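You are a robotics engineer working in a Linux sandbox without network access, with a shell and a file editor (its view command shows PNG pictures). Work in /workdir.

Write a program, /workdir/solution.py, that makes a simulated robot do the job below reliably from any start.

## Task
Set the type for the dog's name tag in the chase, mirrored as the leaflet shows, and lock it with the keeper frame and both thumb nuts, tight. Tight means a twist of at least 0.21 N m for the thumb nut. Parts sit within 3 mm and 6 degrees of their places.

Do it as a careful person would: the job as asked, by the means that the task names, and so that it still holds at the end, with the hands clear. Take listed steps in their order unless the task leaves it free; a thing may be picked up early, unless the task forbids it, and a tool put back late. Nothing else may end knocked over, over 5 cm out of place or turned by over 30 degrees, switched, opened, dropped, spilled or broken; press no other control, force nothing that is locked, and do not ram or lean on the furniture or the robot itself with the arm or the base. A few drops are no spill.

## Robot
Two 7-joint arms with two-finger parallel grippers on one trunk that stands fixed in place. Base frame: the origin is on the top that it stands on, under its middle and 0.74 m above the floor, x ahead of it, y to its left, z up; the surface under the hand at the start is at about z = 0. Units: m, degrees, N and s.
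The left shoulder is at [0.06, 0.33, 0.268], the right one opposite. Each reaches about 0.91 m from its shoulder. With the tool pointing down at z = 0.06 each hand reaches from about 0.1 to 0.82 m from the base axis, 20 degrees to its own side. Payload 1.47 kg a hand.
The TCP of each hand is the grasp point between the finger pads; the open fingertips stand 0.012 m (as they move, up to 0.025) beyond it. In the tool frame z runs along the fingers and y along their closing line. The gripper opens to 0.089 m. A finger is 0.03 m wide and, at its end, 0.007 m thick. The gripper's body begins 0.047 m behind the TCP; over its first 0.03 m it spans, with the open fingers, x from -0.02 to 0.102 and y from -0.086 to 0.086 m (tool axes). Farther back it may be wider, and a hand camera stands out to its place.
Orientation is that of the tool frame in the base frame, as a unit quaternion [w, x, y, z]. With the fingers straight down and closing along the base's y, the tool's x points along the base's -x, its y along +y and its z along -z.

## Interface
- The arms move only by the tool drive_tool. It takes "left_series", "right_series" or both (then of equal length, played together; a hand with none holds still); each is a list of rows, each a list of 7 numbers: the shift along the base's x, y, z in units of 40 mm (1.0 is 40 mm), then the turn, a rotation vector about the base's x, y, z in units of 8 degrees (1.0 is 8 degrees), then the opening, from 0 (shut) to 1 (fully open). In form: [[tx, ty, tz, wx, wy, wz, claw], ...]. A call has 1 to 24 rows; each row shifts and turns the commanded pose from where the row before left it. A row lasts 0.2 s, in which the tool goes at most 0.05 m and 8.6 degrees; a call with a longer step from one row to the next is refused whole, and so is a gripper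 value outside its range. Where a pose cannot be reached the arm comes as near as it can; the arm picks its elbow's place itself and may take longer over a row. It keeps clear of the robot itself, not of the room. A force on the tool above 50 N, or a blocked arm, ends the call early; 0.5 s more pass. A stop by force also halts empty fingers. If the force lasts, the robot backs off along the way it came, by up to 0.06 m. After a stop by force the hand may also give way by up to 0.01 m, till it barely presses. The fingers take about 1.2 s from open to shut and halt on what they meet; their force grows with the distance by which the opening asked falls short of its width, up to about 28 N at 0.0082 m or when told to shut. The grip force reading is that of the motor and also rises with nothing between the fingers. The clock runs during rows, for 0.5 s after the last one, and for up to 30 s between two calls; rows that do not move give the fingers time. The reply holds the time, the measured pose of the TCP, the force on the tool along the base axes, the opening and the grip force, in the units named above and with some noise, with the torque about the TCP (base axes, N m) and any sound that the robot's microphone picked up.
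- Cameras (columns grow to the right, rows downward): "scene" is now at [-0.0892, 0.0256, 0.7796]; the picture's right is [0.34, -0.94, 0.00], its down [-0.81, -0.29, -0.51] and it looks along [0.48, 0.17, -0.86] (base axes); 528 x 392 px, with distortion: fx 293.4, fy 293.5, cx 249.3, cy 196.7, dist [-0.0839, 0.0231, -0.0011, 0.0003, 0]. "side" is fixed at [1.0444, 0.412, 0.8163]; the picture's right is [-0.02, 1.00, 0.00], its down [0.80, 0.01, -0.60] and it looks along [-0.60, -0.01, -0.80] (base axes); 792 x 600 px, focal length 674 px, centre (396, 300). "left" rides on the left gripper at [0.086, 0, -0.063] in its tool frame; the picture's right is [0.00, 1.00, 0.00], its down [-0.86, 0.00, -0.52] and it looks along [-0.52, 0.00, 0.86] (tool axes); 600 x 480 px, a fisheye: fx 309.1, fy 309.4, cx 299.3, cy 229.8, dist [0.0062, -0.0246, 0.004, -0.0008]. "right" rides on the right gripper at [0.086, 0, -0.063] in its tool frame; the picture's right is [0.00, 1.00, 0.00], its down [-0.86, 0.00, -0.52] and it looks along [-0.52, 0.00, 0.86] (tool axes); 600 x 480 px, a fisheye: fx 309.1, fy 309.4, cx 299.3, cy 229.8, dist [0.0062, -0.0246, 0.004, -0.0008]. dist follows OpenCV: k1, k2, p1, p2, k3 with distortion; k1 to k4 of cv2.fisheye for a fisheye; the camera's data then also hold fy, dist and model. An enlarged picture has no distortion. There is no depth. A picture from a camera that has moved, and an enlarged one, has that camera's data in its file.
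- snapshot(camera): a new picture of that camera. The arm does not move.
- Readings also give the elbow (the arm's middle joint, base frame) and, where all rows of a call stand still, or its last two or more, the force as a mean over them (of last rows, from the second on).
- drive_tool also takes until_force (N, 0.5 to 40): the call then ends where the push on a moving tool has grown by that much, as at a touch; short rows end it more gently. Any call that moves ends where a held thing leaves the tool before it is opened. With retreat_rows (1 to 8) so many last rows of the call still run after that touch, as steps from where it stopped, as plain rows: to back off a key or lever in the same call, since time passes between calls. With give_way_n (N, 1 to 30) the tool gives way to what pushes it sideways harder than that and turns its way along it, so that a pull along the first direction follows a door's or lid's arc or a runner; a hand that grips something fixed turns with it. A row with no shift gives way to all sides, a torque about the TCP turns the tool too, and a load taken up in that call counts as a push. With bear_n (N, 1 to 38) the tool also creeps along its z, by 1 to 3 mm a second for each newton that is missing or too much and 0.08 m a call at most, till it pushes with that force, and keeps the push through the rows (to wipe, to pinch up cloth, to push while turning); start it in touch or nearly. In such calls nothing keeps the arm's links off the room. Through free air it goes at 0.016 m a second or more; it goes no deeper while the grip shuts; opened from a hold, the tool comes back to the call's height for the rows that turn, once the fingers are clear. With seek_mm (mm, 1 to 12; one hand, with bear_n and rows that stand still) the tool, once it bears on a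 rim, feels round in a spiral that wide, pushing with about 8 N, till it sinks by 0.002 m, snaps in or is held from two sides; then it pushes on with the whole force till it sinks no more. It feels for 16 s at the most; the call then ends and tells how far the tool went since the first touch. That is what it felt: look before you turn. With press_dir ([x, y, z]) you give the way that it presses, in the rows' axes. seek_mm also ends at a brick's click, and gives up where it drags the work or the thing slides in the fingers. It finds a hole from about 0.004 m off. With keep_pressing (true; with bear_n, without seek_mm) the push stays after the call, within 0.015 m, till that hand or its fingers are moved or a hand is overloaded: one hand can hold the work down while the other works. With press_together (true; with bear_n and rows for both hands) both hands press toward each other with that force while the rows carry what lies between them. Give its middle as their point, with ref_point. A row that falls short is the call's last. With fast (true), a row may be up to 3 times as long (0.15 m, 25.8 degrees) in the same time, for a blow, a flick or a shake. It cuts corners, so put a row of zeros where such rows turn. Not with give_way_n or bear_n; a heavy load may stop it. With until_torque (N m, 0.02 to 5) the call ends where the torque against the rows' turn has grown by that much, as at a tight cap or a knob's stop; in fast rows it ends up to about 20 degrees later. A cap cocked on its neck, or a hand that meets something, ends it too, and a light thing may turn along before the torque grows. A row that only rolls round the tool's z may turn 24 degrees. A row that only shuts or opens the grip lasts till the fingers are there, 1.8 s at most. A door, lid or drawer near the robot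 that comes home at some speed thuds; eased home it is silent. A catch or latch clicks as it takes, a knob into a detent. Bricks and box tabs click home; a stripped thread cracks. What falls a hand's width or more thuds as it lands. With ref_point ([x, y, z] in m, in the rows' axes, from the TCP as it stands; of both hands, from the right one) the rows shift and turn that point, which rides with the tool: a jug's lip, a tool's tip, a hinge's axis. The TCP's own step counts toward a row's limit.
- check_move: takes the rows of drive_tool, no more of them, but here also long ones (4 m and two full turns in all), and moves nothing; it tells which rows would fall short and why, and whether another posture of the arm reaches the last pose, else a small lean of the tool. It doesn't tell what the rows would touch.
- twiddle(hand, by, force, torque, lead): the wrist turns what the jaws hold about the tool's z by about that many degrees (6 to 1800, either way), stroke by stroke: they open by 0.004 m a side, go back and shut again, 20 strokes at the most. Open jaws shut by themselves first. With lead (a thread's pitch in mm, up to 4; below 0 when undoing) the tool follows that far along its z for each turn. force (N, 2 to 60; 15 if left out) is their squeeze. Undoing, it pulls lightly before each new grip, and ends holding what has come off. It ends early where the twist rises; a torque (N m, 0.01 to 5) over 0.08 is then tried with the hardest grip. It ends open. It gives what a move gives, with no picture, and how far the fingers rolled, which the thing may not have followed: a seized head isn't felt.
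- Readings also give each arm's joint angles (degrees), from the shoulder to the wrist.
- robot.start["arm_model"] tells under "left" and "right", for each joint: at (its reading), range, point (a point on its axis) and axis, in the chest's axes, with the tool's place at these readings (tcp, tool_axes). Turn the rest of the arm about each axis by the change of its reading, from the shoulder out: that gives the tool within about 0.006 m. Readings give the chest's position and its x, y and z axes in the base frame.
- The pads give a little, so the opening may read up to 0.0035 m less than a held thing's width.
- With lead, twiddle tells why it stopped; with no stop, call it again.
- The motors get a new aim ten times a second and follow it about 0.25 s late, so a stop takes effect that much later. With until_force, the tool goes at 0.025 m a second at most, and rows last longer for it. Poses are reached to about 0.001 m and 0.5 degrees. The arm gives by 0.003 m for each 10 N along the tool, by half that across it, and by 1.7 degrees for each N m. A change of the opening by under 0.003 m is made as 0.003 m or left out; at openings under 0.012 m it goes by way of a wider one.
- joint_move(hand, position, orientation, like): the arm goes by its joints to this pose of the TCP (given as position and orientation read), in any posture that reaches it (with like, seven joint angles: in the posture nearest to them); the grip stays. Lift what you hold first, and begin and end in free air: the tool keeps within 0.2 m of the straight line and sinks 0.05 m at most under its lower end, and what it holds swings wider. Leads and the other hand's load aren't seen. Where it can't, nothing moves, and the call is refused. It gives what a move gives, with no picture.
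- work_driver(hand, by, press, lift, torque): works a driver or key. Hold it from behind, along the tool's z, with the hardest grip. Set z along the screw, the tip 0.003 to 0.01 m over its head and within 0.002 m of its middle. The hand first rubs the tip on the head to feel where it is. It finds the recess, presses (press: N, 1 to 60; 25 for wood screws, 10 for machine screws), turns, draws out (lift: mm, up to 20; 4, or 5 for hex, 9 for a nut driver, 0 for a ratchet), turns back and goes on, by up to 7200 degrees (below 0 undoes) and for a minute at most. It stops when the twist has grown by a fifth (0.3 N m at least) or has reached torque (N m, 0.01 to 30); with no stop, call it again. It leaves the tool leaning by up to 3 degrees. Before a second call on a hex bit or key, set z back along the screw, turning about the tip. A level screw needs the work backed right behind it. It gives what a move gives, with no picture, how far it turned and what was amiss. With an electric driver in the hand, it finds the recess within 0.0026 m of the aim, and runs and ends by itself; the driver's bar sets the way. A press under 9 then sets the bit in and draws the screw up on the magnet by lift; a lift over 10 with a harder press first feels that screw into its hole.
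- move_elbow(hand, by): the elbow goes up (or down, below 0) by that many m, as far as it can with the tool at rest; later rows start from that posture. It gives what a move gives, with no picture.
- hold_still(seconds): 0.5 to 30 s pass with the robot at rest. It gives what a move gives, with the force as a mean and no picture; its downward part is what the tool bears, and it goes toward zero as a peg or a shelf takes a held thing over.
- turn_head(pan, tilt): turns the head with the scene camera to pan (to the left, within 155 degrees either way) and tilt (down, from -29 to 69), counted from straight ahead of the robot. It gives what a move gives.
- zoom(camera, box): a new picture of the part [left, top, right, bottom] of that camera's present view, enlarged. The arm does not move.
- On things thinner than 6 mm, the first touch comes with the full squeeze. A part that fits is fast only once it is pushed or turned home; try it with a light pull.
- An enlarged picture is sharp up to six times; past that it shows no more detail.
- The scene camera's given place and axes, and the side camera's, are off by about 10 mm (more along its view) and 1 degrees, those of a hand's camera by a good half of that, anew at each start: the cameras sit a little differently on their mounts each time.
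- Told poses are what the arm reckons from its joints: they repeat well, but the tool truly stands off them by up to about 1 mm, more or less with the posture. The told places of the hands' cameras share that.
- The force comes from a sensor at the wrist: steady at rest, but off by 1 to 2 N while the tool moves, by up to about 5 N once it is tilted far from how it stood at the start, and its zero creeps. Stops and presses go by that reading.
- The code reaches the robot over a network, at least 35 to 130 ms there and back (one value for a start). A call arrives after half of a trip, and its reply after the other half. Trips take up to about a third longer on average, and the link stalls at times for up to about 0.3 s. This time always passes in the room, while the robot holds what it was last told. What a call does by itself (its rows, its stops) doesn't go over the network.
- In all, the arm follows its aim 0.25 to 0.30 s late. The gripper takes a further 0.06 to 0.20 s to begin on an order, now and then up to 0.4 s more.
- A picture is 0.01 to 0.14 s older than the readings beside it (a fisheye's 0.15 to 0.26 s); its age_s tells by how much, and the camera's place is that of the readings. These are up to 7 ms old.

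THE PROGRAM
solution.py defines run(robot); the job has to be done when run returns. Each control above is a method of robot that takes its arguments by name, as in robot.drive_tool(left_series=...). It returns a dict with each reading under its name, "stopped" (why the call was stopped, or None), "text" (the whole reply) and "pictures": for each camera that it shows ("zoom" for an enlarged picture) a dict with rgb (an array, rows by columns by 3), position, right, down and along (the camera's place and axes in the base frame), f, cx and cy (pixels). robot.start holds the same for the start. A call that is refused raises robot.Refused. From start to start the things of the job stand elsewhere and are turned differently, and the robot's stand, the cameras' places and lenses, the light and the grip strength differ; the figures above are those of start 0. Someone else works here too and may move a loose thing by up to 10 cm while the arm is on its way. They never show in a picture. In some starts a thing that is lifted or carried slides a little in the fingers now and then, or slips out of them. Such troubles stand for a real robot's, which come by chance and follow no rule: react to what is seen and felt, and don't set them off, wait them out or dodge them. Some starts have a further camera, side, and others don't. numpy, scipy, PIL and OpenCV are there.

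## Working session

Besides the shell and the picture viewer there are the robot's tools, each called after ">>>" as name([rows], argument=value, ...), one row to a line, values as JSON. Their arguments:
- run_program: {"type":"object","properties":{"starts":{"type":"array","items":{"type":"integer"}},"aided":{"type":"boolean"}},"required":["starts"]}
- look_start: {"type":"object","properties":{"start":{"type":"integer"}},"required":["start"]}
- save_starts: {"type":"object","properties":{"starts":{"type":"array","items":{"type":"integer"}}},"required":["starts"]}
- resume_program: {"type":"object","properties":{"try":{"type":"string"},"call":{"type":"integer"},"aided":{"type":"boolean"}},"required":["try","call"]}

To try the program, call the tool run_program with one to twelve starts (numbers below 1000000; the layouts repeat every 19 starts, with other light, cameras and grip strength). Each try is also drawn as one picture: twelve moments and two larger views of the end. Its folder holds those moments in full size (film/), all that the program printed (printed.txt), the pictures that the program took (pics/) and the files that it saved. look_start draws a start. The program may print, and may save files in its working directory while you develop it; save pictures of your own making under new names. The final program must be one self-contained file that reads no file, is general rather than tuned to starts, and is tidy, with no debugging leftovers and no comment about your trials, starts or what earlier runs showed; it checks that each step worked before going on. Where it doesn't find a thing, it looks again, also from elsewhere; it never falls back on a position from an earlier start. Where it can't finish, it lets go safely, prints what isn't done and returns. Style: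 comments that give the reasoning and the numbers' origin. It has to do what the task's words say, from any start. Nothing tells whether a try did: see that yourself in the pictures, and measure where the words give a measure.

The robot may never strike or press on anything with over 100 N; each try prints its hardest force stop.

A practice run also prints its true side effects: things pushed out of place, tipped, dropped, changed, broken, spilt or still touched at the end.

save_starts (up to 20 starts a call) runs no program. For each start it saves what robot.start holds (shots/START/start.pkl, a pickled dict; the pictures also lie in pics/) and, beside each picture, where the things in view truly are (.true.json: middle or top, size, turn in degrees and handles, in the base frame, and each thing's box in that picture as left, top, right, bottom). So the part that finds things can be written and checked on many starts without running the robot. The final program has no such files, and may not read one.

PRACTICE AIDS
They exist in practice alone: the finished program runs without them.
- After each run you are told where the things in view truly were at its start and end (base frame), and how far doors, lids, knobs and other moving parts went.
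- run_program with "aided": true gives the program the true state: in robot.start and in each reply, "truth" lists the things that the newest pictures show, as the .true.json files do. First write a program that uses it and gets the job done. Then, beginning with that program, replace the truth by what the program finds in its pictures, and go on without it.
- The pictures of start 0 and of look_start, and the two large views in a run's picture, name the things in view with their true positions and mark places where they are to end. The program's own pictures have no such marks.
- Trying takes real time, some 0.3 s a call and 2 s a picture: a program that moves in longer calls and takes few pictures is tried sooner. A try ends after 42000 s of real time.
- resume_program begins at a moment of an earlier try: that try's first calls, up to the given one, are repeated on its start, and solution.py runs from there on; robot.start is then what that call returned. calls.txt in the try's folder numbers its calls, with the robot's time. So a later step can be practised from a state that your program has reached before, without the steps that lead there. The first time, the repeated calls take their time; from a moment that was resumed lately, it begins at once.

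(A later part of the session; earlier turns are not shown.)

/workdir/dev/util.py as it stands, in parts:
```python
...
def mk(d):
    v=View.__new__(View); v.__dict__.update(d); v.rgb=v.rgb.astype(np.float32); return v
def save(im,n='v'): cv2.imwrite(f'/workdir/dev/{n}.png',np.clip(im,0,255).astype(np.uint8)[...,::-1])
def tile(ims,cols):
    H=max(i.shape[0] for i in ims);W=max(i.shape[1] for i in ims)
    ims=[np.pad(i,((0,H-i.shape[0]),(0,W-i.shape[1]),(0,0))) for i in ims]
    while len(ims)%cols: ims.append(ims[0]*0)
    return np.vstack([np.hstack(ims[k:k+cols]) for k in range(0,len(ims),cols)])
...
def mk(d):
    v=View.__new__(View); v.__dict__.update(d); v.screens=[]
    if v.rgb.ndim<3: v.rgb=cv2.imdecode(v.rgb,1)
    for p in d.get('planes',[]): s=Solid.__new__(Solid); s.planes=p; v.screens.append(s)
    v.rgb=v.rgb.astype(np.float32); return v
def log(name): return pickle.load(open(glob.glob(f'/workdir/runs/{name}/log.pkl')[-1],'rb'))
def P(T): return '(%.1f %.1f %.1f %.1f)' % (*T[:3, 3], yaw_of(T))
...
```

```bash
cd /workdir; cat src/e_bench.py
```

```text
# ---------------------------------------------------------------- the bench

def square(centre, half):
    return grid([-half, 0, half], [-half, 0, half], [0, BLOCK_HEIGHT]) + [*centre, 0]


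TILES = grid(range(-60, 1000, 240), range(-720, 721, 240), [0])[:, :2]  # all that the arms reach
TILE_HALF = 145  # neighbouring tiles overlap by more than a block's size


class Head:
    """The scene camera. Its pan axis stands 160 mm behind the mast's foot."""

    def __init__(self, robot):
        self.robot, self.aim, self.whole = robot, None, None

    @staticmethod
    def aim_for(spot):
        """Pan and tilt, in coarse steps so that one turn serves several tiles. The robot
        may stand with its back to a wall, so the head turns by 35 degrees at most."""
        x, y = spot[0] + 160, spot[1]
        return 35 * int(np.clip(round(np.degrees(np.arctan2(y, x)) / 35), -1, 1)), 69 if np.hypot(x, y) < 550 else 50

    def face(self, spot):
        if self.aim != self.aim_for(spot):
            self.aim = self.aim_for(spot)
            self.robot.turn_head(pan=self.aim[0], tilt=self.aim[1])
            self.whole = View(self.robot.snapshot(camera='scene')['pictures']['scene'])
        return self.whole

    def look(self, points):
        return View(self.robot.zoom(camera='scene', box=self.whole.box_round(points, 2))['pictures']['zoom'])


def merged(parts):
    """Drop each sighting that an earlier one in the list already accounts for. There
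    are two nuts; their sightings are one if no farther apart than the head may be off."""
    kept = []
    for part in parts:
        same = 45 if part.name == 'nut' else np.inf
        if all(apart(part.pose, old.pose) > (same if old.name == part.name else 18) for old in kept):
            kept.append(part)
    return kept


class Bench:
    """What is known of the table: the chase, the loose parts and those in their places."""

    def __init__(self, robot, hands, room):
        self.hands, self.room, self.head = hands, room, Head(robot)
        self.chase, self.leaflet, self.head_error = None, None, np.eye(4)
        self.loose, self.seated, self.overviews, self.rest = [], [], [], []

    def named(self, name):
        return [part for part in self.loose if part.name == name]

    def placed(self):
        return [Part(part.name, self.chase @ part.pose) for part in self.seated]

    def solids(self, but=None):
        """The low things that fingers might meet: the chase, its screw tabs and the parts."""
        fixed = [box(self.chase, HALF_LENGTH, 35, -CHASE_HEIGHT, 0), box(self.chase, 130, 12, -CHASE_HEIGHT, -14)]
        return fixed + self.rest + [part_solid(part) for part in self.loose + self.placed() if part is not but]

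    def is_bare(self, name, pose):
        """Whether a part put there would have plain table all round it."""
        x, y, _ = size_of(name)
        points = apply(pose, grid(np.linspace(-x / 2 - 25, x / 2 + 25, int(x / 10) + 6), np.linspace(-y / 2 - 25, y / 2 + 25, 9), [0]))
        return (gap_to(self.solids(), balls(points + [0, 0, 3], 0)) > 0
                and any(share_in(view, view.masks['table'], points) > 0.98 for view in self.overviews))

    def look(self, hand, points=None, load=None):
        """A hand's picture that knows what stands in its way."""
        view = hand.look(points)
        view.screens = finger_solids(hand.pose, hand.opening) + ([part_solid(load)] if load else [])
        return view

    def tiles(self, camera, spots, half):
        """Enlarged pictures of those squares in which a camera sees some table."""
        if camera is not self.head:
            whole = camera.look()
            self.overviews.append(whole)
        for spot in spots:
            whole = self.head.face(spot) if camera is self.head else whole
            points = grid(np.linspace(-half, half, 9), np.linspace(-half, half, 9), [0]) + [*spot, 0]
            if share_in(whole, whole.masks['table'], points) > 0.15:
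                yield camera.look(square(spot, half)), spot

    def find_fixtures(self):
        """The chase and the leaflet's easel behind it, by the head."""
        spots = sorted(TILES, key=lambda spot: np.hypot(spot[0] - 400, spot[1]))
        found = (find_chase(view, spot, 250) for view, spot in self.tiles(self.head, spots, 250))
        self.chase = next((pose for pose in found if pose is not None), None)
        if self.chase is None:
            raise Trouble('the chase was not found')
        # The leaflet faces whoever works at the chase's front.
        guess = self.chase @ shift(0, 200, -CHASE_HEIGHT)
        found = (find_leaflet([self.head.face(apply(self.chase, [0, y, 0]))], guess, 400, 45) for y in (200, 500, -300))
        self.leaflet = next((pose for pose in found if pose is not None), None)
        if self.leaflet is None:
            raise Trouble('the leaflet was not found, so the arms cannot keep clear of it')
        self.room.furnish(self.chase, self.leaflet, 45)

    def fix_chase(self, hand):
        """Find the chase from a hand above it. The head is off by up to 40 mm, and by much
        the same all over the table, so this also corrects what the head sees."""
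        rough, found = self.chase, find_chase(hand.look(), self.chase[:2, 3], 200)
        if found is None:
            raise Trouble('the hand does not see the chase')
        self.chase = found
        self.chase = self.measure_chase(hand, reaches=(6, 4, 2, 1, 0.6))
        self.head_error = shift(*(rough - self.chase)[:2, 3])
        self.leaflet = inverse(self.head_error) @ self.leaflet
        self.room.furnish(self.chase, self.leaflet, 28)

    def fix_leaflet(self):
        """Parts may lie close by the easel, so it is fitted to the hands' overviews."""
        found = find_leaflet(self.overviews, self.leaflet, 30, 3)
        if found is not None:
            self.leaflet = found
            self.room.furnish(self.chase, self.leaflet, 10)

    def believable(self, view, part):
        """False for the leaflet's drawings, the screws in the arms' feet and all on the chase."""
        x, y, _ = apply(inverse(self.chase), part.pose[:3, 3])
        spot = part.pose[None, :3, 3]
        return not (abs(x) < 130 and abs(y) < 35 or gap_to(self.room.bases, balls(spot, 6)) < 0
                    or easel(self.leaflet, 0).hides(view.pose[:3, 3], spot)[0])

    def sightings(self, camera, near):
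        """Yields what a camera finds, tile by tile, beginning near a pose if one is given."""
        order = Head.aim_for if near is None else lambda spot: np.hypot(*(spot - near[:2, 3]))
        for view, spot in self.tiles(camera, sorted(TILES, key=order), TILE_HALF):
            whole = self.head.whole if camera is self.head else self.overviews[-1]
            parts = scan(view, spot, TILE_HALF) + list(find_keeper(whole, spot, 260))
            if camera is self.head:
                parts = [Part(p.name, inverse(self.head_error) @ p.pose, p.score - 0.05) for p in parts]
            yield [part for part in parts if self.believable(view, part)]

    def look_round(self, hand, part):
        """From a hover, find a part and its neighbours afresh: any may have been moved.
        Gives the close picture of the part."""
        view, spot = self.look(hand), part.pose[:2, 3]
        found = [p for p in (*scan(view, spot, 140), *find_keeper(view, spot, 260)) if self.believable(view, p)]
        found = merged(sorted(found, key=lambda p: -p.score))
        same = sorted((p for p in found if p.name == part.name), key=lambda p: apart(p.pose, part.pose))
        self.loose.remove(part)
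        self.loose = merged(found + self.loose)
        if not same:
            raise Trouble(f'the {part.name} is not where it was seen')
        self.loose[self.loose.index(same[0])] = part
        turns = [same[0].pose @ turn(z=angle) for angle in symmetries(part.name)]
        pose = min(turns, key=lambda p: abs(wrap(yaw_of(p) - yaw_of(part.pose))))
        if part.name == 'keeper':
            pose, share = refine('keeper', pose, [view], [3, 3, 3, 0, 0, 2], [3, 1.5, 0.7])
        else:
            view = self.look(hand, corners_of(part.name, pose, 4))
            pose, share = refine(part.name, pose, [view], [2, 2, 0, 0, 0, 5 * (part.name != 'nut')], [1.2, 0.8, 0.5])
        part.pose = pose
        if share < 0.5:
            raise Trouble(f'the {part.name} is not seen clearly')
        return view

    def note_rest(self):
        """The keeper's rest, two bars and a spine, is an obstacle that stays behind."""
        for keeper in self.named('keeper'):
            self.rest = [box(keeper.pose @ shift(x), half_x, half_y, -REST_HEIGHT, 0)
                         for x, half_x, half_y in ((-82, 8, 34), (82, 8, 34), (0, 82, 10))]

    def measure_chase(self, hand, load=None, along=0.0, reaches=(2.5, 1.2, 0.6)):
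        """The chase as this hand sees it from where it is, truest at x = along. The arm's
        reckoning is off by up to 1 mm, differently in each posture, so this is done anew for
        each part. The fit may tilt, as the camera's own tilt is known to 0.5 degrees only."""
        view = self.look(hand, load=load)
        view.screens += [part_solid(part) for part in self.loose + self.placed()]
        pose, share = refine('chase', self.chase, [view], [5, 5, 2, 0.5, 0.5, 2], reaches)
        if share < 0.6:
            raise Trouble('the chase is not seen clearly')
        return level(*apply(pose, [along, 0, 0]), yaw_of(pose)) @ shift(-along)
```

```bash
cd /workdir; cat src/f_task.py
```

```text
# ---------------------------------------------------------------- the job

class Move:
    """One carry: which hand takes a part how, in which of its equal-looking poses, and
    where to. final tells the part's place from a spot on the way. Once the part is gripped,
    held is its pose in the tool frame."""

    def __init__(self, cost, hand, grasp, source, goal, final):
        self.cost, self.hand, self.grasp, self.name = cost, hand, grasp, grasp.name
        self.source, self.goal, self.final = source, goal, final
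        self.held = None

    @property
    def pose(self):
        return self.hand.pose @ self.held

    @property
    def load(self):
        return load_balls(self.name, self.held)

    @property
    def is_gripped(self):
        return self.held is not None and self.hand.opening > self.grasp.width - 4

    def tool(self, pose):
        return pose @ inverse(self.held)


def pick_rise(name):
    return 130 if name == 'keeper' else RISE  # the long keeper has to fit into the picture


class Planner:
    """Chooses hand and grasp. A part that no upright grasp takes straight to its place
    (too far, too near the mast, hemmed in) is first moved to a free spot."""

    def __init__(self, bench):
        self.bench, self.room, self.hands = bench, bench.room, bench.hands
        self.barred = []  # tool poses that the robot turned down

    def cheapest(self, hand, grasp, poses, solids, rise=RISE):
        best = np.inf, None
        for pose in poses:
            tool = pose @ grasp.tool
            if any(who is hand and is_near(tool, bad, 8, 8) for who, bad in self.barred):
                continue
            cost = self.room.access(hand, tool, grasp.fingers, grasp.load, solids, rise)
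            # A grasp that the hand is lined up for already is kept.
            cost += 8 * (not is_near(hand.pose, tool, 160, 12))
            best = min(best, (cost, pose), key=lambda option: option[0])
        return best

    def takes(self, name, pose, grasps, solids):
        """(cost, hand, grasp, pose) of each way to pick a part up, cheapest first."""
        poses, options = [pose @ turn(z=angle) for angle in symmetries(name)], []
        for hand, grasp in product(self.hands, grasps):
            cost, source = self.cheapest(hand, grasp, poses, solids, pick_rise(name))
            if cost < np.inf:
                options.append((cost + grasp.cost, hand, grasp, source))
        return sorted(options, key=lambda option: option[0])

    def direct(self, name, pose, place, solids):
        goals = [self.bench.chase @ place @ turn(z=angle) for angle in symmetries(name)]
        moves = []
        for cost, hand, grasp, source in self.takes(name, pose, setting_grasps(name), solids):
            more, goal = self.cheapest(hand, grasp, goals, solids)
            if more < np.inf:
                moves.append(Move(cost + more, hand, grasp, source, goal, True))
        return min(moves, key=lambda move: move.cost, default=None)

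    def free_spot(self, name, hand, grasp, place, solids):
        """A pose on bare table that this grasp can reach and a setting grasp can leave."""
        chase = self.bench.chase
        spots = sorted(apply(chase, grid(range(-330, 331, 55), range(-220, 221, 55), [0])),
                       key=lambda spot: np.linalg.norm(spot - chase[:3, 3]))
        best = np.inf, None
        for x, y, _ in spots:
            for yaw in range(0, 360, 30):
                pose = level(x, y, 0, yaw_of(chase) + yaw)
                cost = self.cheapest(hand, grasp, [pose], solids)[0] if self.bench.is_bare(name, pose) else np.inf
                onward = self.direct(name, pose, place, solids) if cost < min(best[0], 40) else None
                if onward and cost + onward.cost < best[0]:
                    best = cost + onward.cost, pose
            if best[0] < 70:
                break
        return best[1]

    def plan(self, part, place):
        solids = self.bench.solids(but=part)
        move = self.direct(part.name, part.pose, place, solids)
        if move and move.cost < 90:
            return move
        for cost, hand, grasp, source in self.takes(part.name, part.pose, fetching_grasps(part.name), solids)[:8]:
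            if move and cost > move.cost - 50:
                break
            goal = self.free_spot(part.name, hand, grasp, place, solids)
            if goal is not None:
                return Move(cost, hand, grasp, source, goal, False)
        if move is None:
            raise Trouble(f'no hand can take the {part.name} where it is')
        return move


class Job:
    def __init__(self, robot):
        self.robot = robot
        self.hands = [Hand(robot, side) for side in ('left', 'right')]
        self.room = Room(self.hands)
        self.bench = Bench(robot, self.hands, self.room)
        self.planner = Planner(self.bench)
        self.move = None  # the carry under way

    # ------------------------------------------------------------ getting about

    def swing_to(self, hand, goal, load=np.zeros((0, 4))):
        """To a posture, round all that is tall; the other arm is parked first."""
        for other in self.hands:
            if other is not hand and not self.is_parked(other):
                self.swing_to_alone(other, self.room.parked[other], np.zeros((0, 4)))
        self.swing_to_alone(hand, goal, load)

    def swing_to_alone(self, hand, goal, load):
        path = self.room.route(hand, goal, np.vstack([finger_balls(hand.opening), load]))
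        if path is None:
            raise Trouble('there is no free way')
        for via in path:
            for hop in hops(hand.kinematics, hand.joints, via):
                hand.swing(hop)
                if hand.stopped:
                    raise Trouble(hand.stopped)

    def is_parked(self, hand):
        return np.abs(hand.joints - self.room.parked[hand]).max() < 8

    def travel(self, hand, pose, load=np.zeros((0, 4))):
        if is_near(hand.pose, pose, 40, 20):
            if not hand.move(pose):
                raise Trouble(hand.stopped)
            return
        goal = hand.kinematics.solve(pose)
        if goal is None:
            raise Trouble('a pose is out of reach')
        self.swing_to(hand, goal, load)
        hand.rest()

    def get_ready(self):
        """Park the arms, calibrate their cameras and find the chase."""
        for hand in self.hands:
            # Straight up first: the hands may start beside the easel, which is 265 high.
            if hand.pose[2, 3] < 340:
                hand.move(shift(z=340 - hand.pose[2, 3]) @ hand.pose)
        for hand in self.hands:
            hand.swing(self.room.parked[hand])
            hand.rest()
        for hand in self.hands:
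            if hand.calibrate() < 0.8 and hand.calibrate() < 0.6:
                raise Trouble('a hand camera does not show the fingers')
            hand.grip(FULL_OPENING)
        self.bench.find_fixtures()
        fingers, options = finger_balls(FULL_OPENING), []
        for hand, heading in product(self.hands, (90, -90, 45, -45, 135, -135, 0, 180)):
            tool = self.bench.chase @ turn(z=heading) @ shift(-20, 0, 130) @ DOWN
            options.append((self.room.access(hand, tool, fingers, fingers, []) + heading % 90, hand, tool))
        _, hand, tool = min(options, key=lambda option: option[0])
        self.travel(hand, tool)
        self.bench.fix_chase(hand)

    def cameras(self):
        """Yields one camera after another, each from a place of its own: the parked hands
        look back at the robot's feet; with joint 6 raised they look out over the table."""
        for change in ((0, 0), (0, -35), None, (25, -20), (-15, -20), (45, 0)):
            if change is None:
                self.swing_to(self.hands[-1], self.room.parked[self.hands[-1]])
                yield self.bench.head
                continue
            for hand in self.hands:
                goal = self.room.parked[hand] + [change[0], 0, 0, 0, 0, change[1], 0]
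                if self.room.gap(hand, goal, finger_balls(FULL_OPENING)) > 12:
                    self.swing_to(hand, goal)
                    hand.grip(FULL_OPENING)
                    yield hand

    def search(self, wanted, near=None, least=1):
        """Look over the table, with at least so many cameras, until the wanted names are known."""
        bench, known, found = self.bench, self.bench.loose, []

        def complete():
            bench.loose = merged(known + sorted(found, key=lambda part: -part.score))
            sure = [part.name for part in bench.loose if part.score > 0.86]
            return all(sure.count(name) >= wanted.count(name) for name in wanted)

        for count, camera in enumerate(self.cameras(), 1):
            for parts in bench.sightings(camera, near):
                found += parts
                if near is not None and complete():
                    return
            if complete() and count >= least:
                return

    def survey(self):
        self.search([name for name, _ in STEPS], least=4)
        self.bench.fix_leaflet()
        self.bench.note_rest()

    # ------------------------------------------------------------ taking and carrying

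    def line_up(self, part, place):
        """Hover over a part in the grasp that suits where it really is."""
        view, looked_with = None, None
        for _ in range(6):
            move = self.planner.plan(part, place)
            hand, way = move.hand, approach(move.source @ move.grasp.tool, pick_rise(part.name))
            if hand is looked_with and is_near(hand.pose, way[0], 25, 15):
                if hand.can_move(*way):
                    return move, view
                self.planner.barred.append((hand, way[-1]))
                continue
            hand.grip(move.grasp.opening)
            try:
                self.travel(hand, way[0])
            except self.robot.Refused:
                self.planner.barred.append((hand, way[-1]))
                continue
            view, looked_with = self.bench.look_round(hand, part), hand
        raise Trouble(f'no grasp of the {part.name} holds up to a closer look')

    def close_look(self, hand, name, pose, margin=4):
        return self.bench.look(hand, None if name == 'keeper' else corners_of(name, pose, margin))

    def pick(self, part, move, first_view):
        """Take a part from its hover and lift it."""
        hand, grasp, name = move.hand, move.grasp, move.name
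        hand.grip(grasp.opening)
        way = approach(move.source @ grasp.tool, pick_rise(name))
        if not hand.move(*way, until_force=5):
            self.planner.barred.append((hand, way[-1]))
            raise Trouble(f'the fingers met something on their way to the {name}')
        # Two views from different heights tell how high the part is by the arm's reckoning.
        spin = 2 * (name != 'nut')
        views = [first_view, self.close_look(hand, name, move.source)]
        pose, share = refine(name, move.source, views, [2, 2, 2, 0, 0, spin], [1.4, 0.8, 0.5])
        say('  at grasp', P(move.source), P(pose), round(share, 2))
        if share < 0.55:
            raise Trouble(f'the {name} is not between the fingers')
        hand.move(pose @ grasp.tool, speed=20)
        hand.grip(0)
        pose, share = refine(name, pose, [self.close_look(hand, name, pose)], [1, 1, 0, 0, 0, spin], [1.2, 0.8, 0.5])
        say('  gripped', hand.opening, P(grasp.tool @ inverse(hand.pose) @ pose), round(share, 2))
        if abs(hand.opening - grasp.width + 1.5) > 3.5 or share < 0.5:
            raise Trouble(f'the {name} was not gripped squarely')
        move.held = inverse(hand.pose) @ pose
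        self.bench.loose.remove(part)
        hover, above, _ = approach(hand.pose, pick_rise(name))
        if not hand.move(above, hover, speed=80):
            raise Trouble(hand.stopped)
        self.check_hold(move)

    def check_hold(self, move):
        """Follow the part if it has slid in the fingers. True if it has not."""
        hand, name, pose = move.hand, move.name, move.pose
        if not move.is_gripped:
            raise Trouble(f'the {name} slipped out of the fingers')
        view = self.close_look(hand, name, pose, 8)
        seen, share = refine(name, pose, [view], [1, 1, 0, 0, 0, name != 'nut'], [1.2, 0.8, 0.5])
        if share > 0.65 and is_near(seen, pose, 0.45, 1):
            return True
        say('  hold?', hand.opening, P(inverse(pose) @ seen), round(share, 2))
        seen, share = track(name, hand.pose, move.held, view)
        say('  tracked', np.r_[step_between(move.held, inverse(hand.pose) @ seen)], round(share, 2))
        if share < 0.55:
            raise Trouble(f'the {name} has slid far in the fingers')
        move.held = inverse(hand.pose) @ seen
        return False

    def put_down(self, move, goal):
        """Stand the part on the table, by touch."""
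        hand = move.hand
        self.travel(hand, approach(move.tool(goal))[0], move.load)
        self.check_hold(move)
        hover, above, tool = approach(move.tool(goal))
        if hand.move(hover, above, until_force=4):
            hand.move(shift(z=-4) @ tool, speed=10, until_force=3)
        say('  down', bool(hand.stopped), P(move.pose))
        if move.pose[2, 3] > goal[2, 3] + 4:
            raise Trouble(f'something lies where the {move.name} was to stand')
        self.bench.loose.append(Part(move.name, goal))
        self.release(move)

    def release(self, move, rise=RISE):
        hand, move.held = move.hand, None
        hand.grip(move.grasp.opening)
        hover, above, _ = approach(hand.pose, rise)
        hand.move(above, hover)

    # ------------------------------------------------------------ setting

    def look_at_place(self, move, place, offset):
        """Bring the part to an offset from its place, and measure from there both how it
        is held and where the chase is. Gives the chase's pose."""
        hand, bench = move.hand, self.bench
        self.travel(hand, move.tool(bench.chase @ shift(*offset) @ place), move.load)
        self.check_hold(move)
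        chase = bench.measure_chase(hand, Part(move.name, move.pose), place[0, 3])
        say('  chase', P(chase))
        return chase

    def lower_into(self, move, chase, place, start, depth, force):
        """Lower the part from a height above its place till it touches, and try again a
        little aside if that is more than depth too high: the arm sticks by up to 0.5 mm."""
        hand = move.hand
        for i, (dx, dy) in enumerate([(0, 0), (0, 0), (0, 0.9), (0, -0.9), (-0.9, 0), (0.9, 0)]):
            while not hand.move(move.tool(chase @ shift(dx, dy, start) @ place), until_force=5) or not self.check_hold(move):
                if hand.stopped:
                    raise Trouble(f'the {move.name} met something above its place')
            give = {'give_way_n': 2} if i else {}
            hand.move(move.tool(chase @ shift(dx, dy, -depth) @ place), speed=12, until_force=force, **give)
            self.check_hold(move)
            miss = inverse(chase @ place) @ move.pose
            say('  in', bool(hand.stopped), P(miss), hand.force)
            if abs(miss[2, 3]) < depth and miss[2, 2] > np.cos(np.radians(1.5)):
                return
            hand.move(shift(z=start - miss[2, 3]) @ hand.pose, speed=30)
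        raise Trouble(f'the {move.name} does not go into its place')

    def set_block(self, move, place):
        """Each block goes into the free part of the slot and is slid up to its neighbour."""
        hand, name = move.hand, move.name
        aside = 1.5 if name == ROW[-1] else 3.0
        chase = self.look_at_place(move, place, (3, 0, RISE))
        if not hand.move(*[move.tool(chase @ shift(3, 0, z) @ place) for z in (RISE, SLOT_DEPTH + 4)], until_force=4):
            raise Trouble(f'the {name} met something above its place')
        chase = self.bench.measure_chase(hand, Part(name, move.pose), place[0, 3])
        say('  chase', P(chase))
        self.lower_into(move, chase, shift(aside) @ place, SLOT_DEPTH + 4, 2.5, 7)
        if name != ROW[-1]:
            hand.move(shift(*(chase[:3, :3] @ [-aside - 2, 0, 0.4])) @ hand.pose, speed=6, until_force=5)
            say('  slid', bool(hand.stopped), P(inverse(place) @ inverse(chase) @ move.pose))
        self.release(move)
        seen, share = pinpoint(name, chase @ place, self.close_look(hand, name, chase @ place), 3)
        say('  set', P(inverse(chase @ place) @ seen), round(share, 2))
        if share < 0.6 or not is_near(seen, chase @ place, 3, 4):
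            raise Trouble(f'the {name} does not sit in its place')

    def set_keeper(self, move, place):
        """The keeper would hide the chase, so that is measured from beside it."""
        hand, start = move.hand, BLOCK_HEIGHT - SLOT_DEPTH + 6
        self.look_at_place(move, place, (0, 45, RISE))
        chase = self.look_at_place(move, place, (0, 45, start))
        self.lower_into(move, chase, shift(-0.3) @ place, start, 2.5, 5)
        self.release(move, 100)
        seen, share = refine('keeper', chase @ place, [self.bench.look(hand)], [1, 1, 1, 0, 0, 1], [1.5, 0.8, 0.5])
        say('  set', P(inverse(chase @ place) @ seen), round(share, 2))
        if share < 0.55 or not is_near(seen, chase @ place, 2.5, 2):
            raise Trouble('the keeper does not lie flat on the chase')

    def find_stud(self, move, place):
        """The stud's foot, from two pictures taken 40 mm apart with the nut in the hand."""
        hand, views = move.hand, []
        stud = self.bench.chase @ shift(place[0, 3])
        over = move.tool(self.bench.chase @ shift(z=36) @ place)
        self.travel(hand, shift(z=RISE - 36) @ over, move.load)
        for side in (-20, 20):
            hand.move(over @ shift(y=side))
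            views.append(self.bench.look(hand, apply(stud, grid([-11, 11], [-11, 11], [6, STUD_HEIGHT + 2]))))
            stud, share = pinpoint('stud', stud, views[-1], 5)
            say('  stud', P(stud), round(share, 2))
        stud, share = refine('stud', stud, views, [2, 2, 3, 0, 0, 0], [1.2, 0.6, 0.3])
        say('  stud', P(stud), round(share, 2))
        if share < 0.6:
            raise Trouble('the stud is not seen clearly')
        return stud

    def set_nut(self, move, place):
        """The nut's bore slips 6.5 mm over the stud's tip before the thread takes."""
        stud = self.find_stud(move, place)
        on_tip = shift(z=STUD_HEIGHT - 6.5) @ turn(z=yaw_of(place))
        self.lower_into(move, stud, on_tip, 11, 3, 4)
        move.held = None
        self.screw_down(move.hand, move.grasp, stud)

    def screw_down(self, hand, grasp, stud):
        """Turn the nut down in strokes of joint 7's whole range. The fingers open by only
        2.5 mm a side, so that they pass the end block, and are centred anew for each stroke."""
        nut, seated = hand.pose @ inverse(grasp.tool), False
        for _ in range(14):
            gap = nut[2, 3] - stud[2, 3] - KEEPER_HEIGHT
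            if not seated:
                # A stop takes 0.3 s and the twist grows by 0.015 N m a degree: slow near the end.
                angle = hand.joints[6] + STROKE
                hand.roll(angle, 115 if gap > 2.5 else 40, PITCH * angle / 360, until_torque=0.1, give_way_n=2)
                seated = bool(hand.stopped)
            twist = self.tighten(hand) if seated else 0
            seated = twist > 0.1
            hand.grip(NUT_WIDTH + 5)
            if twist < TIGHT:
                hand.roll(hand.joints[6] - STROKE)
            nut = level(*nut[:3, 3], yaw_of(hand.pose))
            nut, share = refine('nut', nut, [self.close_look(hand, 'nut', nut)], [2, 2, 2, 0, 0, 0], [2.5, 1.4, 0.8, 0.5])
            say('  stroke', P(inverse(stud) @ nut), round(share, 2), round(twist, 2), hand.joints[6])
            if share < 0.5 or apart(nut, stud) > 4:
                raise Trouble('the nut is not on its stud')
            if twist >= TIGHT:
                hand.move(shift(z=RISE) @ hand.pose)
                if nut[2, 3] - stud[2, 3] - KEEPER_HEIGHT > 2.5:
                    raise Trouble('the nut is stiff before it is down on the keeper')
                return
            hand.move(nut @ grasp.tool, speed=20)
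            hand.grip(0)
        raise Trouble('the nut does not come tight')

    @staticmethod
    def tighten(hand):
        """Turn on in small steps while the wrist has room. Gives the twist reached."""
        twist = 0.0
        for _ in range(14):
            if twist >= TIGHT or hand.joints[6] < -STROKE - 8:
                break
            hand.roll(4)
            twist = hand.torque[2]
        return twist

    # ------------------------------------------------------------ the whole

    def recover(self):
        """After a trouble: put down what is still held, or else open and draw back."""
        move = self.move
        if move is None:
            return
        say('  recover', move.hand.opening, P(move.hand.pose))
        snap(self)
        if move.is_gripped:
            hand = move.hand
            hand.move(shift(z=max(CHASE_HEIGHT + 35 - move.pose[2, 3], 0)) @ hand.pose, speed=40)
            self.put_down(move, move.source)
        elif move.hand.pose[2, 3] < 110:
            self.release(move)
        self.move = None

    def install(self, name, place):
        bench, near = self.bench, self.bench.chase
        for _ in range(8):
            try:
                self.recover()
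                if not bench.named(name):
                    self.search([name], near)
                if not bench.named(name):
                    say('  NOT FOUND')
                    break
                part = min(bench.named(name), key=lambda p: apart(p.pose, bench.chase @ place))
                near = part.pose
                self.move, view = move, _ = self.line_up(part, place)
                say(name, move.hand.side, move.grasp.key, round(move.cost), move.final)
                self.pick(part, move, view)
                if move.final:
                    setter = {'keeper': self.set_keeper, 'nut': self.set_nut}.get(name, self.set_block)
                    setter(move, inverse(bench.chase) @ move.goal)
                    bench.seated.append(Part(name, place))
                else:
                    self.put_down(move, move.goal)
                self.move = None
                if move.final:
                    return
            except (Trouble, self.robot.Refused) as trouble:
                print(f'{name}: {trouble}')
        raise Trouble(f'the {name} could not be put in its place')

    def park(self):
        for hand in self.hands:
            self.swing_to(hand, self.room.parked[hand])


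STROKE = 160  # joint 7 ends at 175 either way
TIGHT = 0.35  # N m: the 0.21 asked for, the sensor's 0.04 of creep and a margin
STEPS = [*((name, place_in_row(name)) for name in ROW), ('keeper', shift()),
         ('nut', shift(-STUD_X, 0, KEEPER_HEIGHT)), ('nut', shift(STUD_X, 0, KEEPER_HEIGHT))]
```

```bash
cd /workdir; cat dev/r5.py dev/dbg.py dev/res.py dev/util.py dev/show.py dev/setup_.py dev/plan_all.py dev/build.sh; ls runs; du -sh runs; df -h /workdir | tail -1
```

```text
import traceback, sys, io
def run(robot):
    global say
    t=time.time(); out=open('say.txt','w'); now=[0]; calls=[0]
    def say(*a): print('[%d %.0fs L%d]'%(calls[0],now[0],len(LOG)),*a,file=out,flush=True)
    class Spy:
        Refused=robot.Refused; start=robot.start
        def __getattr__(s,k):
            def f(**kw):
                calls[0]+=1; r=getattr(robot,k)(**kw); now[0]=r.get('time_s',now[0])
                for key in r:
                    if 'sound' in key or 'heard' in key: say('  SOUND',k,key,r[key])
                if r.get('stopped') and 'as much as was asked' not in r['stopped'] and 'amount asked' not in r['stopped']: say('  STOP',k,r['stopped'][:150])
                return r
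            return f
    _look=Bench.look
    def look(self,hand,points=None,load=None):
        v=_look(self,hand,points,load); keep(sys._getframe(1).f_code.co_name+'/'+sys._getframe(2).f_code.co_name,v,hand.pose); return v
    Bench.look=look
    _init=Trouble.__init__
    def init(s,*a): _init(s,*a); say('  TROUBLE',*a)
    Trouble.__init__=init
    try:
        j=Job(Spy()); j.get_ready(); say('chase',P(j.bench.chase),P(j.bench.leaflet),[(inverse(CAMERA_MOUNT)@h.mount)[:3,3] for h in j.hands])
        j.survey(); say(P(j.bench.leaflet),[(p.name,P(p.pose),round(p.score,2)) for p in j.bench.loose])
        for name,place in STEPS: j.install(name,place)
        j.park(); print('DONE')
    except Exception: traceback.print_exc(file=sys.stdout,limit=-3)
    finally: dump(); print('real',round(time.time()-t))


# ---- development helpers (never in the final file)
import pickle, time
np.set_printoptions(suppress=True, precision=2, linewidth=200)
LOG = []
def keep(n, v, extra=None):
    d = {k: x for k, x in v.__dict__.items() if k not in ('masks', 'screens')}
    d['rgb'] = cv2.imencode('.jpg', v.rgb.astype(np.uint8), [cv2.IMWRITE_JPEG_QUALITY, 96, cv2.IMWRITE_JPEG_SAMPLING_FACTOR, cv2.IMWRITE_JPEG_SAMPLING_FACTOR_444])[1]
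    d['planes'] = [s.planes for s in v.screens]
    LOG.append((n, d, extra))
def dump():
    pickle.dump(LOG, open('log.pkl', 'wb'))
def P(T):
    return '(%.1f %.1f %.1f %.1f)' % (*T[:3, 3], yaw_of(T))
def say(*a): print(*a)
def snap(job): pass

def resumed(robot, side, mount):
    h=Hand.__new__(Hand); h.robot,h.side=robot,side; h.opening_asked=0; h.read(robot.start)
    h.lens=View(robot.snapshot(camera=side)['pictures'][side]); h.mount=np.array(mount); return h
M3L=[[-0.004703, -0.853617, -0.520912, 91.462075], [0.99995, -0.008585, 0.005041, 2.010012], [-0.008775, -0.520863, 0.853615, -58.258802], [0.0, 0.0, 0.0, 1.0]]
import pickle,glob,json,sys
from sol import *
np.set_printoptions(suppress=True,precision=2,linewidth=160)
def mk(d):
    v=View.__new__(View); v.__dict__.update(d); v.rgb=v.rgb.astype(np.float32); return v
def save(im,n='v'): cv2.imwrite(f'/workdir/dev/{n}.png',np.clip(im,0,255).astype(np.uint8)[...,::-1])
def tile(ims,cols):
    H=max(i.shape[0] for i in ims);W=max(i.shape[1] for i in ims)
    ims=[np.pad(i,((0,H-i.shape[0]),(0,W-i.shape[1]),(0,0))) for i in ims]
    while len(ims)%cols: ims.append(ims[0]*0)
    return np.vstack([np.hstack(ims[k:k+cols]) for k in range(0,len(ims),cols)])
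def truth(s):
    T={}
    for f in glob.glob(f'/workdir/shots/{s%19}/pics/*.true.json'):
        for t in json.load(open(f))['things']: T[(t['name'],tuple(t['centre']))]=t
    out=[]
    for t in T.values():
        n=t['name'].replace(' block','').replace('letter ','').replace('thumb ','').replace(' frame','')
        out.append((n.upper() if len(n)==1 else n,level(t['centre'][0]*1000,t['centre'][1]*1000,t['foot_top_z'][0]*1000,t['yaw'])))
    return out
def start(s): return pickle.load(open(f'/workdir/shots/{s}/start.pkl','rb'))
def mk(d):
    v=View.__new__(View); v.__dict__.update(d); v.screens=[]
    if v.rgb.ndim<3: v.rgb=cv2.imdecode(v.rgb,1)
    for p in d.get('planes',[]): s=Solid.__new__(Solid); s.planes=p; v.screens.append(s)
    v.rgb=v.rgb.astype(np.float32); return v
def log(name): return pickle.load(open(glob.glob(f'/workdir/runs/{name}/log.pkl')[-1],'rb'))
def P(T): return '(%.1f %.1f %.1f %.1f)' % (*T[:3, 3], yaw_of(T))
def overlay(v,pose,model,col=(255,0,0),k=1,im=None):
    im=cv2.resize(v.rgb,None,fx=k,fy=k,interpolation=cv2.INTER_CUBIC) if im is None else im
    for p in v.project(apply(pose,model[:,:3])): cv2.circle(im,tuple(int(x) for x in ((p+.5)*k-.5)*16),16,col,-1,cv2.LINE_AA,4)
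    return im
from util import *
# show.py run cols width idx...
L=log(sys.argv[1]); w=int(sys.argv[3]); ims=[]
for i in map(int,sys.argv[4:]):
    n,d,T=L[i]; v=mk(d); print(i,n,P(T))
    im=v.rgb*min(2.2,max(1,110/np.median(v.rgb.max(2)+1)))
    ims.append(cv2.resize(im,(w,int(w*v.rgb.shape[0]/v.rgb.shape[1])),interpolation=cv2.INTER_AREA)[:w])
save(tile(ims,int(sys.argv[2])))
from util import *
import time
CH={}
for s in (1,5,16): CH[s]=(250,-203,-45)
for s in (6,8,11,12,13,15,18,10,17): CH[s]=(320,-203,-45)
for s in (0,2,3,7,9): CH[s]=(362,250,-135)
CH[4]=(517,-68,0); CH[14]=(617,-68,0)
class FH:
    def __init__(s,st,side): s.side=side; s.kinematics=Kinematics(st,side); s.joints=np.array(st[side+'_joint angles'])
def setup(s):
    st=start(s); H=[FH(st,x) for x in('left','right')]; room=Room(H); b=Bench(None,H,room); tr=truth(s)
    tb=[T for n,T in tr if n=='T']
    c=CH[s%19]
    if tb and c[2]==-45: c=(250 if tb[0][0,3]<130 else 320,-203,-45)
    b.chase=level(c[0],c[1],22,c[2]); b.leaflet=[T for n,T in tr if n=='leaflet'][0]@shift(y=-96); room.furnish(b.chase,b.leaflet,10)
    b.loose=[Part(n,T) for n,T in tr if n in GLYPHS or n in('nut','keeper')]
    b.overviews=[View(st['pictures'][k]) for k in('scene','side')]
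    tag=[T for n,T in tr if 'tag' in n or 'rest' in n]
    def bare(name,pose):
        x,y,_=size_of(name); pts=apply(pose, grid(np.linspace(-x / 2 - 25, x / 2 + 25, int(x / 10) + 6), np.linspace(-y / 2 - 25, y / 2 + 25, 9), [3]))
        c=apply(inverse(b.chase),pts)
        return c[:,1].min()>-335 and gap_to(b.solids()+room.bases+MAST+room.furniture+[box(T,90,32,0,9) for T in tag],balls(pts,0))>0
    b.is_bare=bare
    for h in H: h.start=h.joints; h.joints=room.parked[h]; h.pose=h.kinematics.forward(h.joints)[0]
    return H,room,b
from setup_ import *
for s in map(int,sys.argv[1:]):
    H,room,b=setup(s)
    out=f'== {s} start gaps'
    for h in H:
        T=h.kinematics.forward(h.start)[0]; q=h.start
        if T[2,3]<340 and abs(q[2])<15:
            q1=h.kinematics.solve(shift(z=340-T[2,3])@T); q=q if q1 is None else q1
        def g(q):
            t,p,a=h.kinematics.forward(q); B=np.vstack([arm_balls(p,a),carried(t,np.vstack([HAND_BALLS,finger_balls(88)]))]); return gap_to([easel(b.leaflet,0)],B),gap_to(room.furniture[1:],B)
        out+=' %s'%np.min([g(x) for x in np.linspace(q,room.parked[h],15)],0).round()
        h.joints=room.parked[h]; h.pose=h.kinematics.forward(h.joints)[0]
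    pl=Planner(b); t=time.time()
    for name,place in STEPS:
        for k in range(3):
            part=min(b.named(name),key=lambda p:apart(p.pose,b.chase@place))
            try: m=pl.plan(part,place)
            except Trouble as e: out+=f'\n  FAIL {name} {P(part.pose)}'; b.loose.remove(part); break
            h=m.hand; rs=''
            for o in H:
                if o is not h and o.joints is not room.parked[o]:
                    r=room.route(o,room.parked[o],finger_balls(40)); rs+='p'+('X' if r is None else str(len(r))); o.joints=room.parked[o]
            for T,load in((approach(m.source@m.grasp.tool,pick_rise(name))[0],m.grasp.fingers),(approach(m.goal@m.grasp.tool)[0],np.vstack([m.grasp.fingers,m.grasp.load]))):
                q=h.kinematics.solve(T); r=room.route(h,q,load); rs+='X' if r is None else str(len(r)); h.joints=q
            out+=f' | {name} {h.side[0]} {m.cost:.0f} r{rs}'+('' if m.final else f' {m.grasp.key}->')
            b.loose.remove(part)
            if m.final: b.seated.append(Part(name,place)); break
            b.loose.append(Part(name,m.goal))
    print(out,f'{time.time()-t:.0f}s',flush=True)
#!/bin/bash
cd /workdir; cat src/*.py "$@" > solution.py; python3 -m py_compile solution.py && cat src/*.py > dev/sol.py
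002_start1
003_start1
005_start1
006_start1
006_start14
006_start2
006_start6
007_start4
008_start4
009_start4
010_start0
010_start1
010_start14
010_start2
010_start5
011_start14
012_start14
013_start14
014_start3
015_start3
016_start3
017_start3
018_start3
019_start3
020_start3
021_start22
021_start23
021_start27
766M	runs
/dev/vda        252G  2.3G   79G   3% /
```

```bash
cd /workdir; for s in 22 23 27; do echo == $s; cut -c1-220 runs/021_start$s/say.txt | tail -n 60; done
```

```text
== 22
[35 35s L1] chase (362.0 247.4 23.5 -135.0) (560.7 83.4 0.0 -136.1) [array([ 2.53, -1.32,  1.75]), array([-1.07,  0.52, -4.66])]
[275 152s L1] (556.7 89.4 0.0 -135.1) [('keeper', '(282.0 77.1 12.0 33.4)', 1.0), ('E', '(743.1 346.3 0.0 -24.0)', 1.0), ('T', '(343.9 90.3 0.0 -156.0)', 1.0), ('nut', '(327.3 -88.7 0.0 0.0)', 0.99), ('bone', '(558.6 326
[282 163s L3] bone left (0, 0.0, 0.0) 21 True
[284 168s L4]   at grasp (559.0 324.7 0.0 9.4) (559.0 324.7 -0.0 9.4) 0.54
[284 168s L4]   TROUBLE the bone is not between the fingers
[284 168s L4]   recover 32.800000000000004 (559.0 324.9 38.8 9.4)
[293 174s L8] bone left (0, 0.0, 0.0) 21 True
[295 179s L9]   at grasp (527.8 263.4 0.0 5.5) (528.9 263.4 1.5 5.5) 1.0
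[298 182s L10]   gripped 21.8 (-0.6 0.1 0.1 -0.1) 1.0
[304 189s L13]   chase (363.9 246.6 22.9 -135.1)
[306 192s L14]   chase (363.7 246.4 23.3 -135.1)
[310 196s L16]   in False (-0.2 -0.3 0.2 0.0) [-1.3   0.34  2.88]
[311 198s L16]   slid False (-0.4 -0.5 -0.2 0.0)
[314 202s L17]   set (-0.6 -0.6 0.0 0.2) 1.0
[314 202s L17]   TROUBLE no hand can take the E where it is
[314 202s L17]   TROUBLE no hand can take the E where it is
[314 202s L17]   TROUBLE no hand can take the E where it is
[314 202s L17]   TROUBLE no hand can take the E where it is
[314 202s L17]   TROUBLE no hand can take the E where it is
[314 202s L17]   TROUBLE no hand can take the E where it is
[314 202s L17]   TROUBLE no hand can take the E where it is
[314 202s L17]   TROUBLE no hand can take the E where it is
[314 202s L17]   TROUBLE the E could not be put in its place
== 23
[25 30s L1] chase (519.9 -69.7 22.7 0.1) (619.9 126.3 0.0 -1.0) [array([-2.18,  1.1 ,  2.83]), array([ 0.41,  0.68, -2.84])]
[105 58s L1] (619.9 126.3 0.0 -1.0) [('keeper', '(810.0 -6.9 12.0 145.7)', 1.0), ('bone', '(318.5 1.1 0.0 -84.0)', 0.99), ('nut', '(482.7 41.3 0.0 0.0)', 0.99), ('P', '(366.7 33.5 0.0 -144.0)', 0.98), ('A', '(318.7 60.8 
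[112 72s L3] bone left (0, 0.0, 0.0) 21 True
[114 76s L4]   at grasp (324.7 4.8 0.0 -82.2) (324.7 4.0 1.1 -82.2) 1.0
[117 80s L5]   gripped 21.8 (-0.2 0.1 0.2 -0.0) 1.0
[123 85s L8]   chase (518.6 -68.1 22.4 -0.1)
[125 88s L9]   chase (518.9 -68.0 22.7 -0.1)
[129 92s L11]   in False (0.3 -0.7 0.2 0.0) [-0.98  1.18  2.84]
[130 94s L11]   slid False (0.0 -0.8 0.5 0.0)
[133 98s L12]   set (-0.6 -0.7 0.0 0.0) 1.0
[138 101s L14] E left (0, 0, 9.350000000000001) 30 True
[140 106s L15]   at grasp (414.6 -157.2 0.0 -50.0) (415.1 -157.7 1.0 -50.0) 1.0
[143 109s L16]   gripped 21.8 (0.4 -0.0 -0.1 0.0) 1.0
[149 113s L19]   chase (518.7 -68.2 22.6 -0.0)
[151 117s L20]   chase (519.0 -68.1 22.5 -0.0)
[155 121s L22]   in False (0.4 -0.5 0.5 -0.1) [0.33 0.94 3.31]
[156 123s L22]   slid False (-0.2 -0.5 0.5 0.0)
[159 126s L23]   set (-0.8 -0.6 0.0 0.0) 1.0
[164 130s L25] L left (0, 0, 10.100000000000001) 31 True
[166 135s L26]   at grasp (429.1 18.8 0.0 -108.2) (429.0 18.2 0.9 -108.4) 1.0
[169 138s L27]   gripped 21.8 (-0.1 -0.0 -0.7 -0.1) 1.0
[175 144s L30]   chase (518.1 -68.7 22.0 -0.0)
[177 147s L31]   chase (518.8 -68.0 22.7 -0.1)
[181 151s L33]   in False (0.1 -0.6 -0.1 0.3) [-0.74  0.86  3.06]
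[182 154s L33]   slid False (-0.4 -0.5 0.1 0.3)
[185 157s L34]   set (-0.4 -0.6 0.0 0.5) 1.0
[190 162s L36] P left (0, 0, 8.600000000000001) 30 True
[192 167s L37]   at grasp (374.3 36.3 0.0 -141.3) (373.7 35.9 1.0 -141.3) 0.98
[195 169s L38]   gripped 21.8 (-0.6 0.0 -0.2 0.3) 0.96
[201 176s L41]   chase (518.3 -68.4 21.9 -0.1)
[203 180s L42]   chase (518.8 -68.3 22.6 -0.1)
[207 183s L44]   in True (0.7 -0.2 0.5 0.1) [-2.15  2.05  3.73]
[208 186s L44]   slid False (-0.3 -0.2 1.2 0.3)
[211 189s L45]   set (-0.7 -0.3 0.0 0.4) 1.0
[216 192s L47] A left (0, 0, 7.600000000000001) 30 True
[218 196s L48]   at grasp (320.0 61.2 0.0 -34.2) (320.6 60.7 1.0 -34.4) 0.84
[221 199s L49]   gripped 21.8 (-0.1 0.0 0.4 -0.1) 1.0
[227 204s L52]   chase (518.3 -68.2 22.1 -0.1)
[229 208s L53]   chase (518.7 -68.3 22.9 -0.0)
[233 212s L55]   in False (0.5 -0.2 0.3 0.1) [-0.38  0.92  3.19]
[234 214s L55]   slid False (0.2 -0.3 0.2 0.1)
[237 218s L56]   set (-0.1 -0.4 0.0 0.1) 1.0
[242 221s L58] M left (0, 0, 6.600000000000001) 29 True
[244 226s L59]   at grasp (206.3 -164.4 0.0 59.8) (206.4 -164.4 0.1 60.0) 0.98
[247 229s L60]   gripped 21.8 (-0.2 -0.0 -0.0 0.4) 1.0
[253 234s L63]   chase (518.4 -68.2 22.4 -0.0)
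[255 238s L64]   chase (519.0 -68.2 22.7 0.0)
[259 242s L66]   in False (-0.2 0.1 -0.4 -0.2) [-0.39  0.67  1.5 ]
[260 244s L66]   slid False (-1.5 0.3 -0.3 -0.1)
[263 248s L67]   set (-0.9 0.3 0.0 -0.2) 1.0
[263 248s L67]   TROUBLE no hand can take the paw where it is
[263 248s L67]   TROUBLE no hand can take the paw where it is
[263 248s L67]   TROUBLE no hand can take the paw where it is
[263 248s L67]   TROUBLE no hand can take the paw where it is
[263 248s L67]   TROUBLE no hand can take the paw where it is
[263 248s L67]   TROUBLE no hand can take the paw where it is
[263 248s L67]   TROUBLE no hand can take the paw where it is
[263 248s L67]   TROUBLE no hand can take the paw where it is
[263 248s L67]   TROUBLE the paw could not be put in its place
== 27
[281 279s L70]   at grasp (58.9 -98.3 0.0 135.8) (59.2 -98.5 0.6 135.8) 0.97
[284 282s L71]   gripped 22.1 (-0.3 0.3 -0.4 0.5) 1.0
[290 291s L74]   chase (321.3 -205.3 22.1 -45.3)
[292 295s L75]   chase (321.5 -205.3 22.7 -45.2)
[296 299s L77]   in True (0.1 0.7 -0.2 -0.0) [-0.43 -0.46  3.47]
[299 302s L78]   set (1.4 0.5 0.0 -0.3) 1.0
[304 309s L79] keeper right (0, 0.0, 0.0) 38 True
[306 317s L80]   at grasp (662.4 -276.0 12.9 -49.3) (662.3 -276.0 12.9 -49.3) 0.88
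[309 320s L81]   gripped 50.2 (-1.5 -0.2 0.2 -0.0) 0.78
[314 326s L83]   hold? 50.2 (0.6 -0.0 -0.0 -0.1) 0.78
[314 326s L83]   tracked [-1.38 -0.12  0.63  0.   -0.24  0.  ] 0.78
[315 326s L84]   chase (319.0 -202.3 23.0 -45.3)
[317 329s L85]   hold? 50.2 (0.6 -0.0 -0.0 0.1) 0.83
[317 329s L85]   tracked [ 4.08 -0.02 -0.35  0.   -0.53  0.  ] 0.88
[318 329s L86]   chase (318.8 -202.6 22.4 -44.9)
[322 335s L88]   in True (0.5 0.4 19.5 -0.1) [ 1.5 -0.6 -1.9]
[327 342s L90]   in True (0.9 0.0 0.3 -0.2) [ 0.3  0.1 -1.7]
[330 346s L91]   set (0.1 0.4 1.3 -0.1) 0.77
[336 353s L93] nut right (0, 0.0, 0.0) 17 True
[338 358s L94]   at grasp (433.6 -53.9 0.0 100.0) (433.6 -53.5 0.6 100.0) 0.84
[341 361s L95]   gripped 27.7 (0.1 -0.1 0.3 -0.2) 0.97
[344 366s L96]   SOUND joint_move heard thud
[344 366s L96]   STOP joint_move stopped (right hand): the held thing left the tool; the commanded pose is now the measured one
[344 366s L96]   TROUBLE stopped (right hand): the held thing left the tool; the commanded pose is now the measured one
[344 366s L96]   recover 0.0 (337.5 -84.5 127.2 29.7)
[350 372s L98] nut right (0, 0.0, 0.0) 17 True
[352 377s L99]   at grasp (434.2 -463.8 0.0 0.0) (434.7 -463.8 0.9 0.0) 0.92
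[355 380s L100]   gripped 28.1 (-0.1 -0.2 0.1 -0.2) 1.0
[361 388s L102]   stud (249.2 -132.4 22.6 -44.9) 0.98
[363 389s L103]   stud (248.9 -132.3 22.6 -44.9) 0.96
[363 389s L103]   stud (249.0 -132.3 22.4 -44.9) 0.96
[367 394s L105]   in True (-0.2 -0.4 -0.9 -0.1) [-0.2  0.1  0.5]
[371 399s L106]   stroke (1.2 0.1 14.8 -128.3) 0.97 0 174.9
[377 406s L107]   stroke (1.2 0.2 14.9 -128.8) 0.99 0 175.3
[383 412s L108]   stroke (1.2 -0.1 14.8 -129.3) 1.0 0 175.0
[389 418s L109]   stroke (1.2 0.1 14.9 -129.3) 0.99 0 175.4
[395 424s L110]   stroke (1.3 -0.1 14.7 -129.3) 1.0 0 175.6
[401 430s L111]   stroke (1.2 -0.1 14.7 -129.3) 1.0 0 175.6
[407 436s L112]   stroke (1.2 -0.1 14.7 -129.3) 1.0 0 175.6
[413 442s L113]   stroke (1.2 -0.1 14.7 -129.3) 1.0 0 175.6
[419 448s L114]   stroke (1.2 -0.1 14.7 -129.3) 1.0 0 175.6
[425 454s L115]   stroke (1.2 -0.2 14.8 -129.3) 1.0 0 175.6
[431 460s L116]   stroke (1.2 -0.2 14.8 -129.3) 1.0 0 175.6
[437 466s L117]   stroke (1.2 -0.2 14.8 -129.3) 1.0 0 175.6
[443 472s L118]   stroke (1.2 -0.2 14.7 -129.3) 1.0 0 175.6
[449 478s L119]   stroke (1.2 -0.2 14.8 -129.3) 1.0 0 175.6
[451 481s L119]   TROUBLE the nut does not come tight
[451 481s L119]   recover 28.1 (250.6 -133.1 67.3 -174.2)
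[469 501s L121] nut left (0, 0.0, 0.0) 11 True
[471 506s L122]   at grasp (348.6 -77.6 0.0 0.0) (348.9 -77.6 0.5 0.0) 0.99
[474 509s L123]   gripped 27.7 (-0.7 -0.0 -0.6 -0.3) 0.97
[475 511s L123]   STOP drive_tool stopped in row 6 (left hand): the held thing left the tool; the commanded pose is now the measured one
[475 511s L123]   TROUBLE stopped in row 6 (left hand): the held thing left the tool; the commanded pose is now the measured one
[475 511s L123]   recover 0.0 (348.8 -78.2 92.6 0.3)
[501 533s L124]   TROUBLE the nut is not where it was seen
[524 550s L125]   TROUBLE the nut is not where it was seen
[547 567s L126]   TROUBLE the nut is not where it was seen
[570 585s L127]   TROUBLE the nut is not where it was seen
[593 603s L128]   TROUBLE the nut is not where it was seen
[593 603s L128]   TROUBLE the nut could not be put in its place
```

View /workdir/start0/pics/000_scene.png

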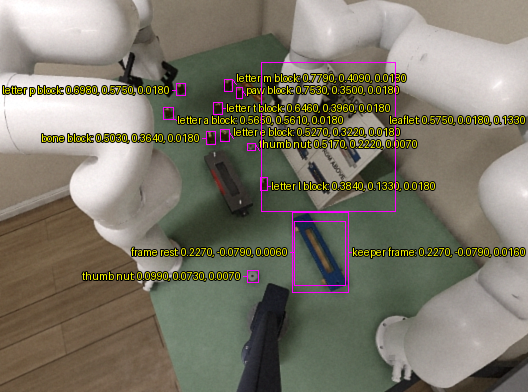

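```bash
cd /workdir/dev; cat > t.py <<'E'
from util import *
L=log('021_start27')
for i in range(78,92): print(i,L[i][0],P(L[i][2]))
ims=[mk(L[i][1]).rgb for i in (79,80,82,84,86,90)]
save(tile(ims,3))
E
python3 t.py
```

```text
78 look_round/line_up (662.0 -281.8 154.8 -49.2)
79 close_look/pick (662.3 -275.5 37.4 -49.2)
80 close_look/pick (662.3 -276.2 37.3 -49.7)
81 close_look/check_hold (662.0 -276.7 167.5 -49.7)
82 close_look/check_hold (350.8 -173.4 108.8 -44.9)
83 measure_chase/look_at_place (350.8 -173.4 108.8 -44.9)
84 close_look/check_hold (352.2 -175.2 79.1 -44.9)
85 measure_chase/look_at_place (352.2 -175.2 79.1 -44.9)
86 close_look/check_hold (318.1 -200.9 78.7 -44.9)
87 close_look/check_hold (318.1 -201.5 66.6 -44.9)
88 close_look/check_hold (317.4 -201.7 78.6 -45.0)
89 close_look/check_hold (318.3 -202.2 47.4 -45.0)
90 set_keeper/install (318.1 -202.3 147.5 -45.0)
91 look_round/line_up (434.6 -53.6 91.6 100.2)
```

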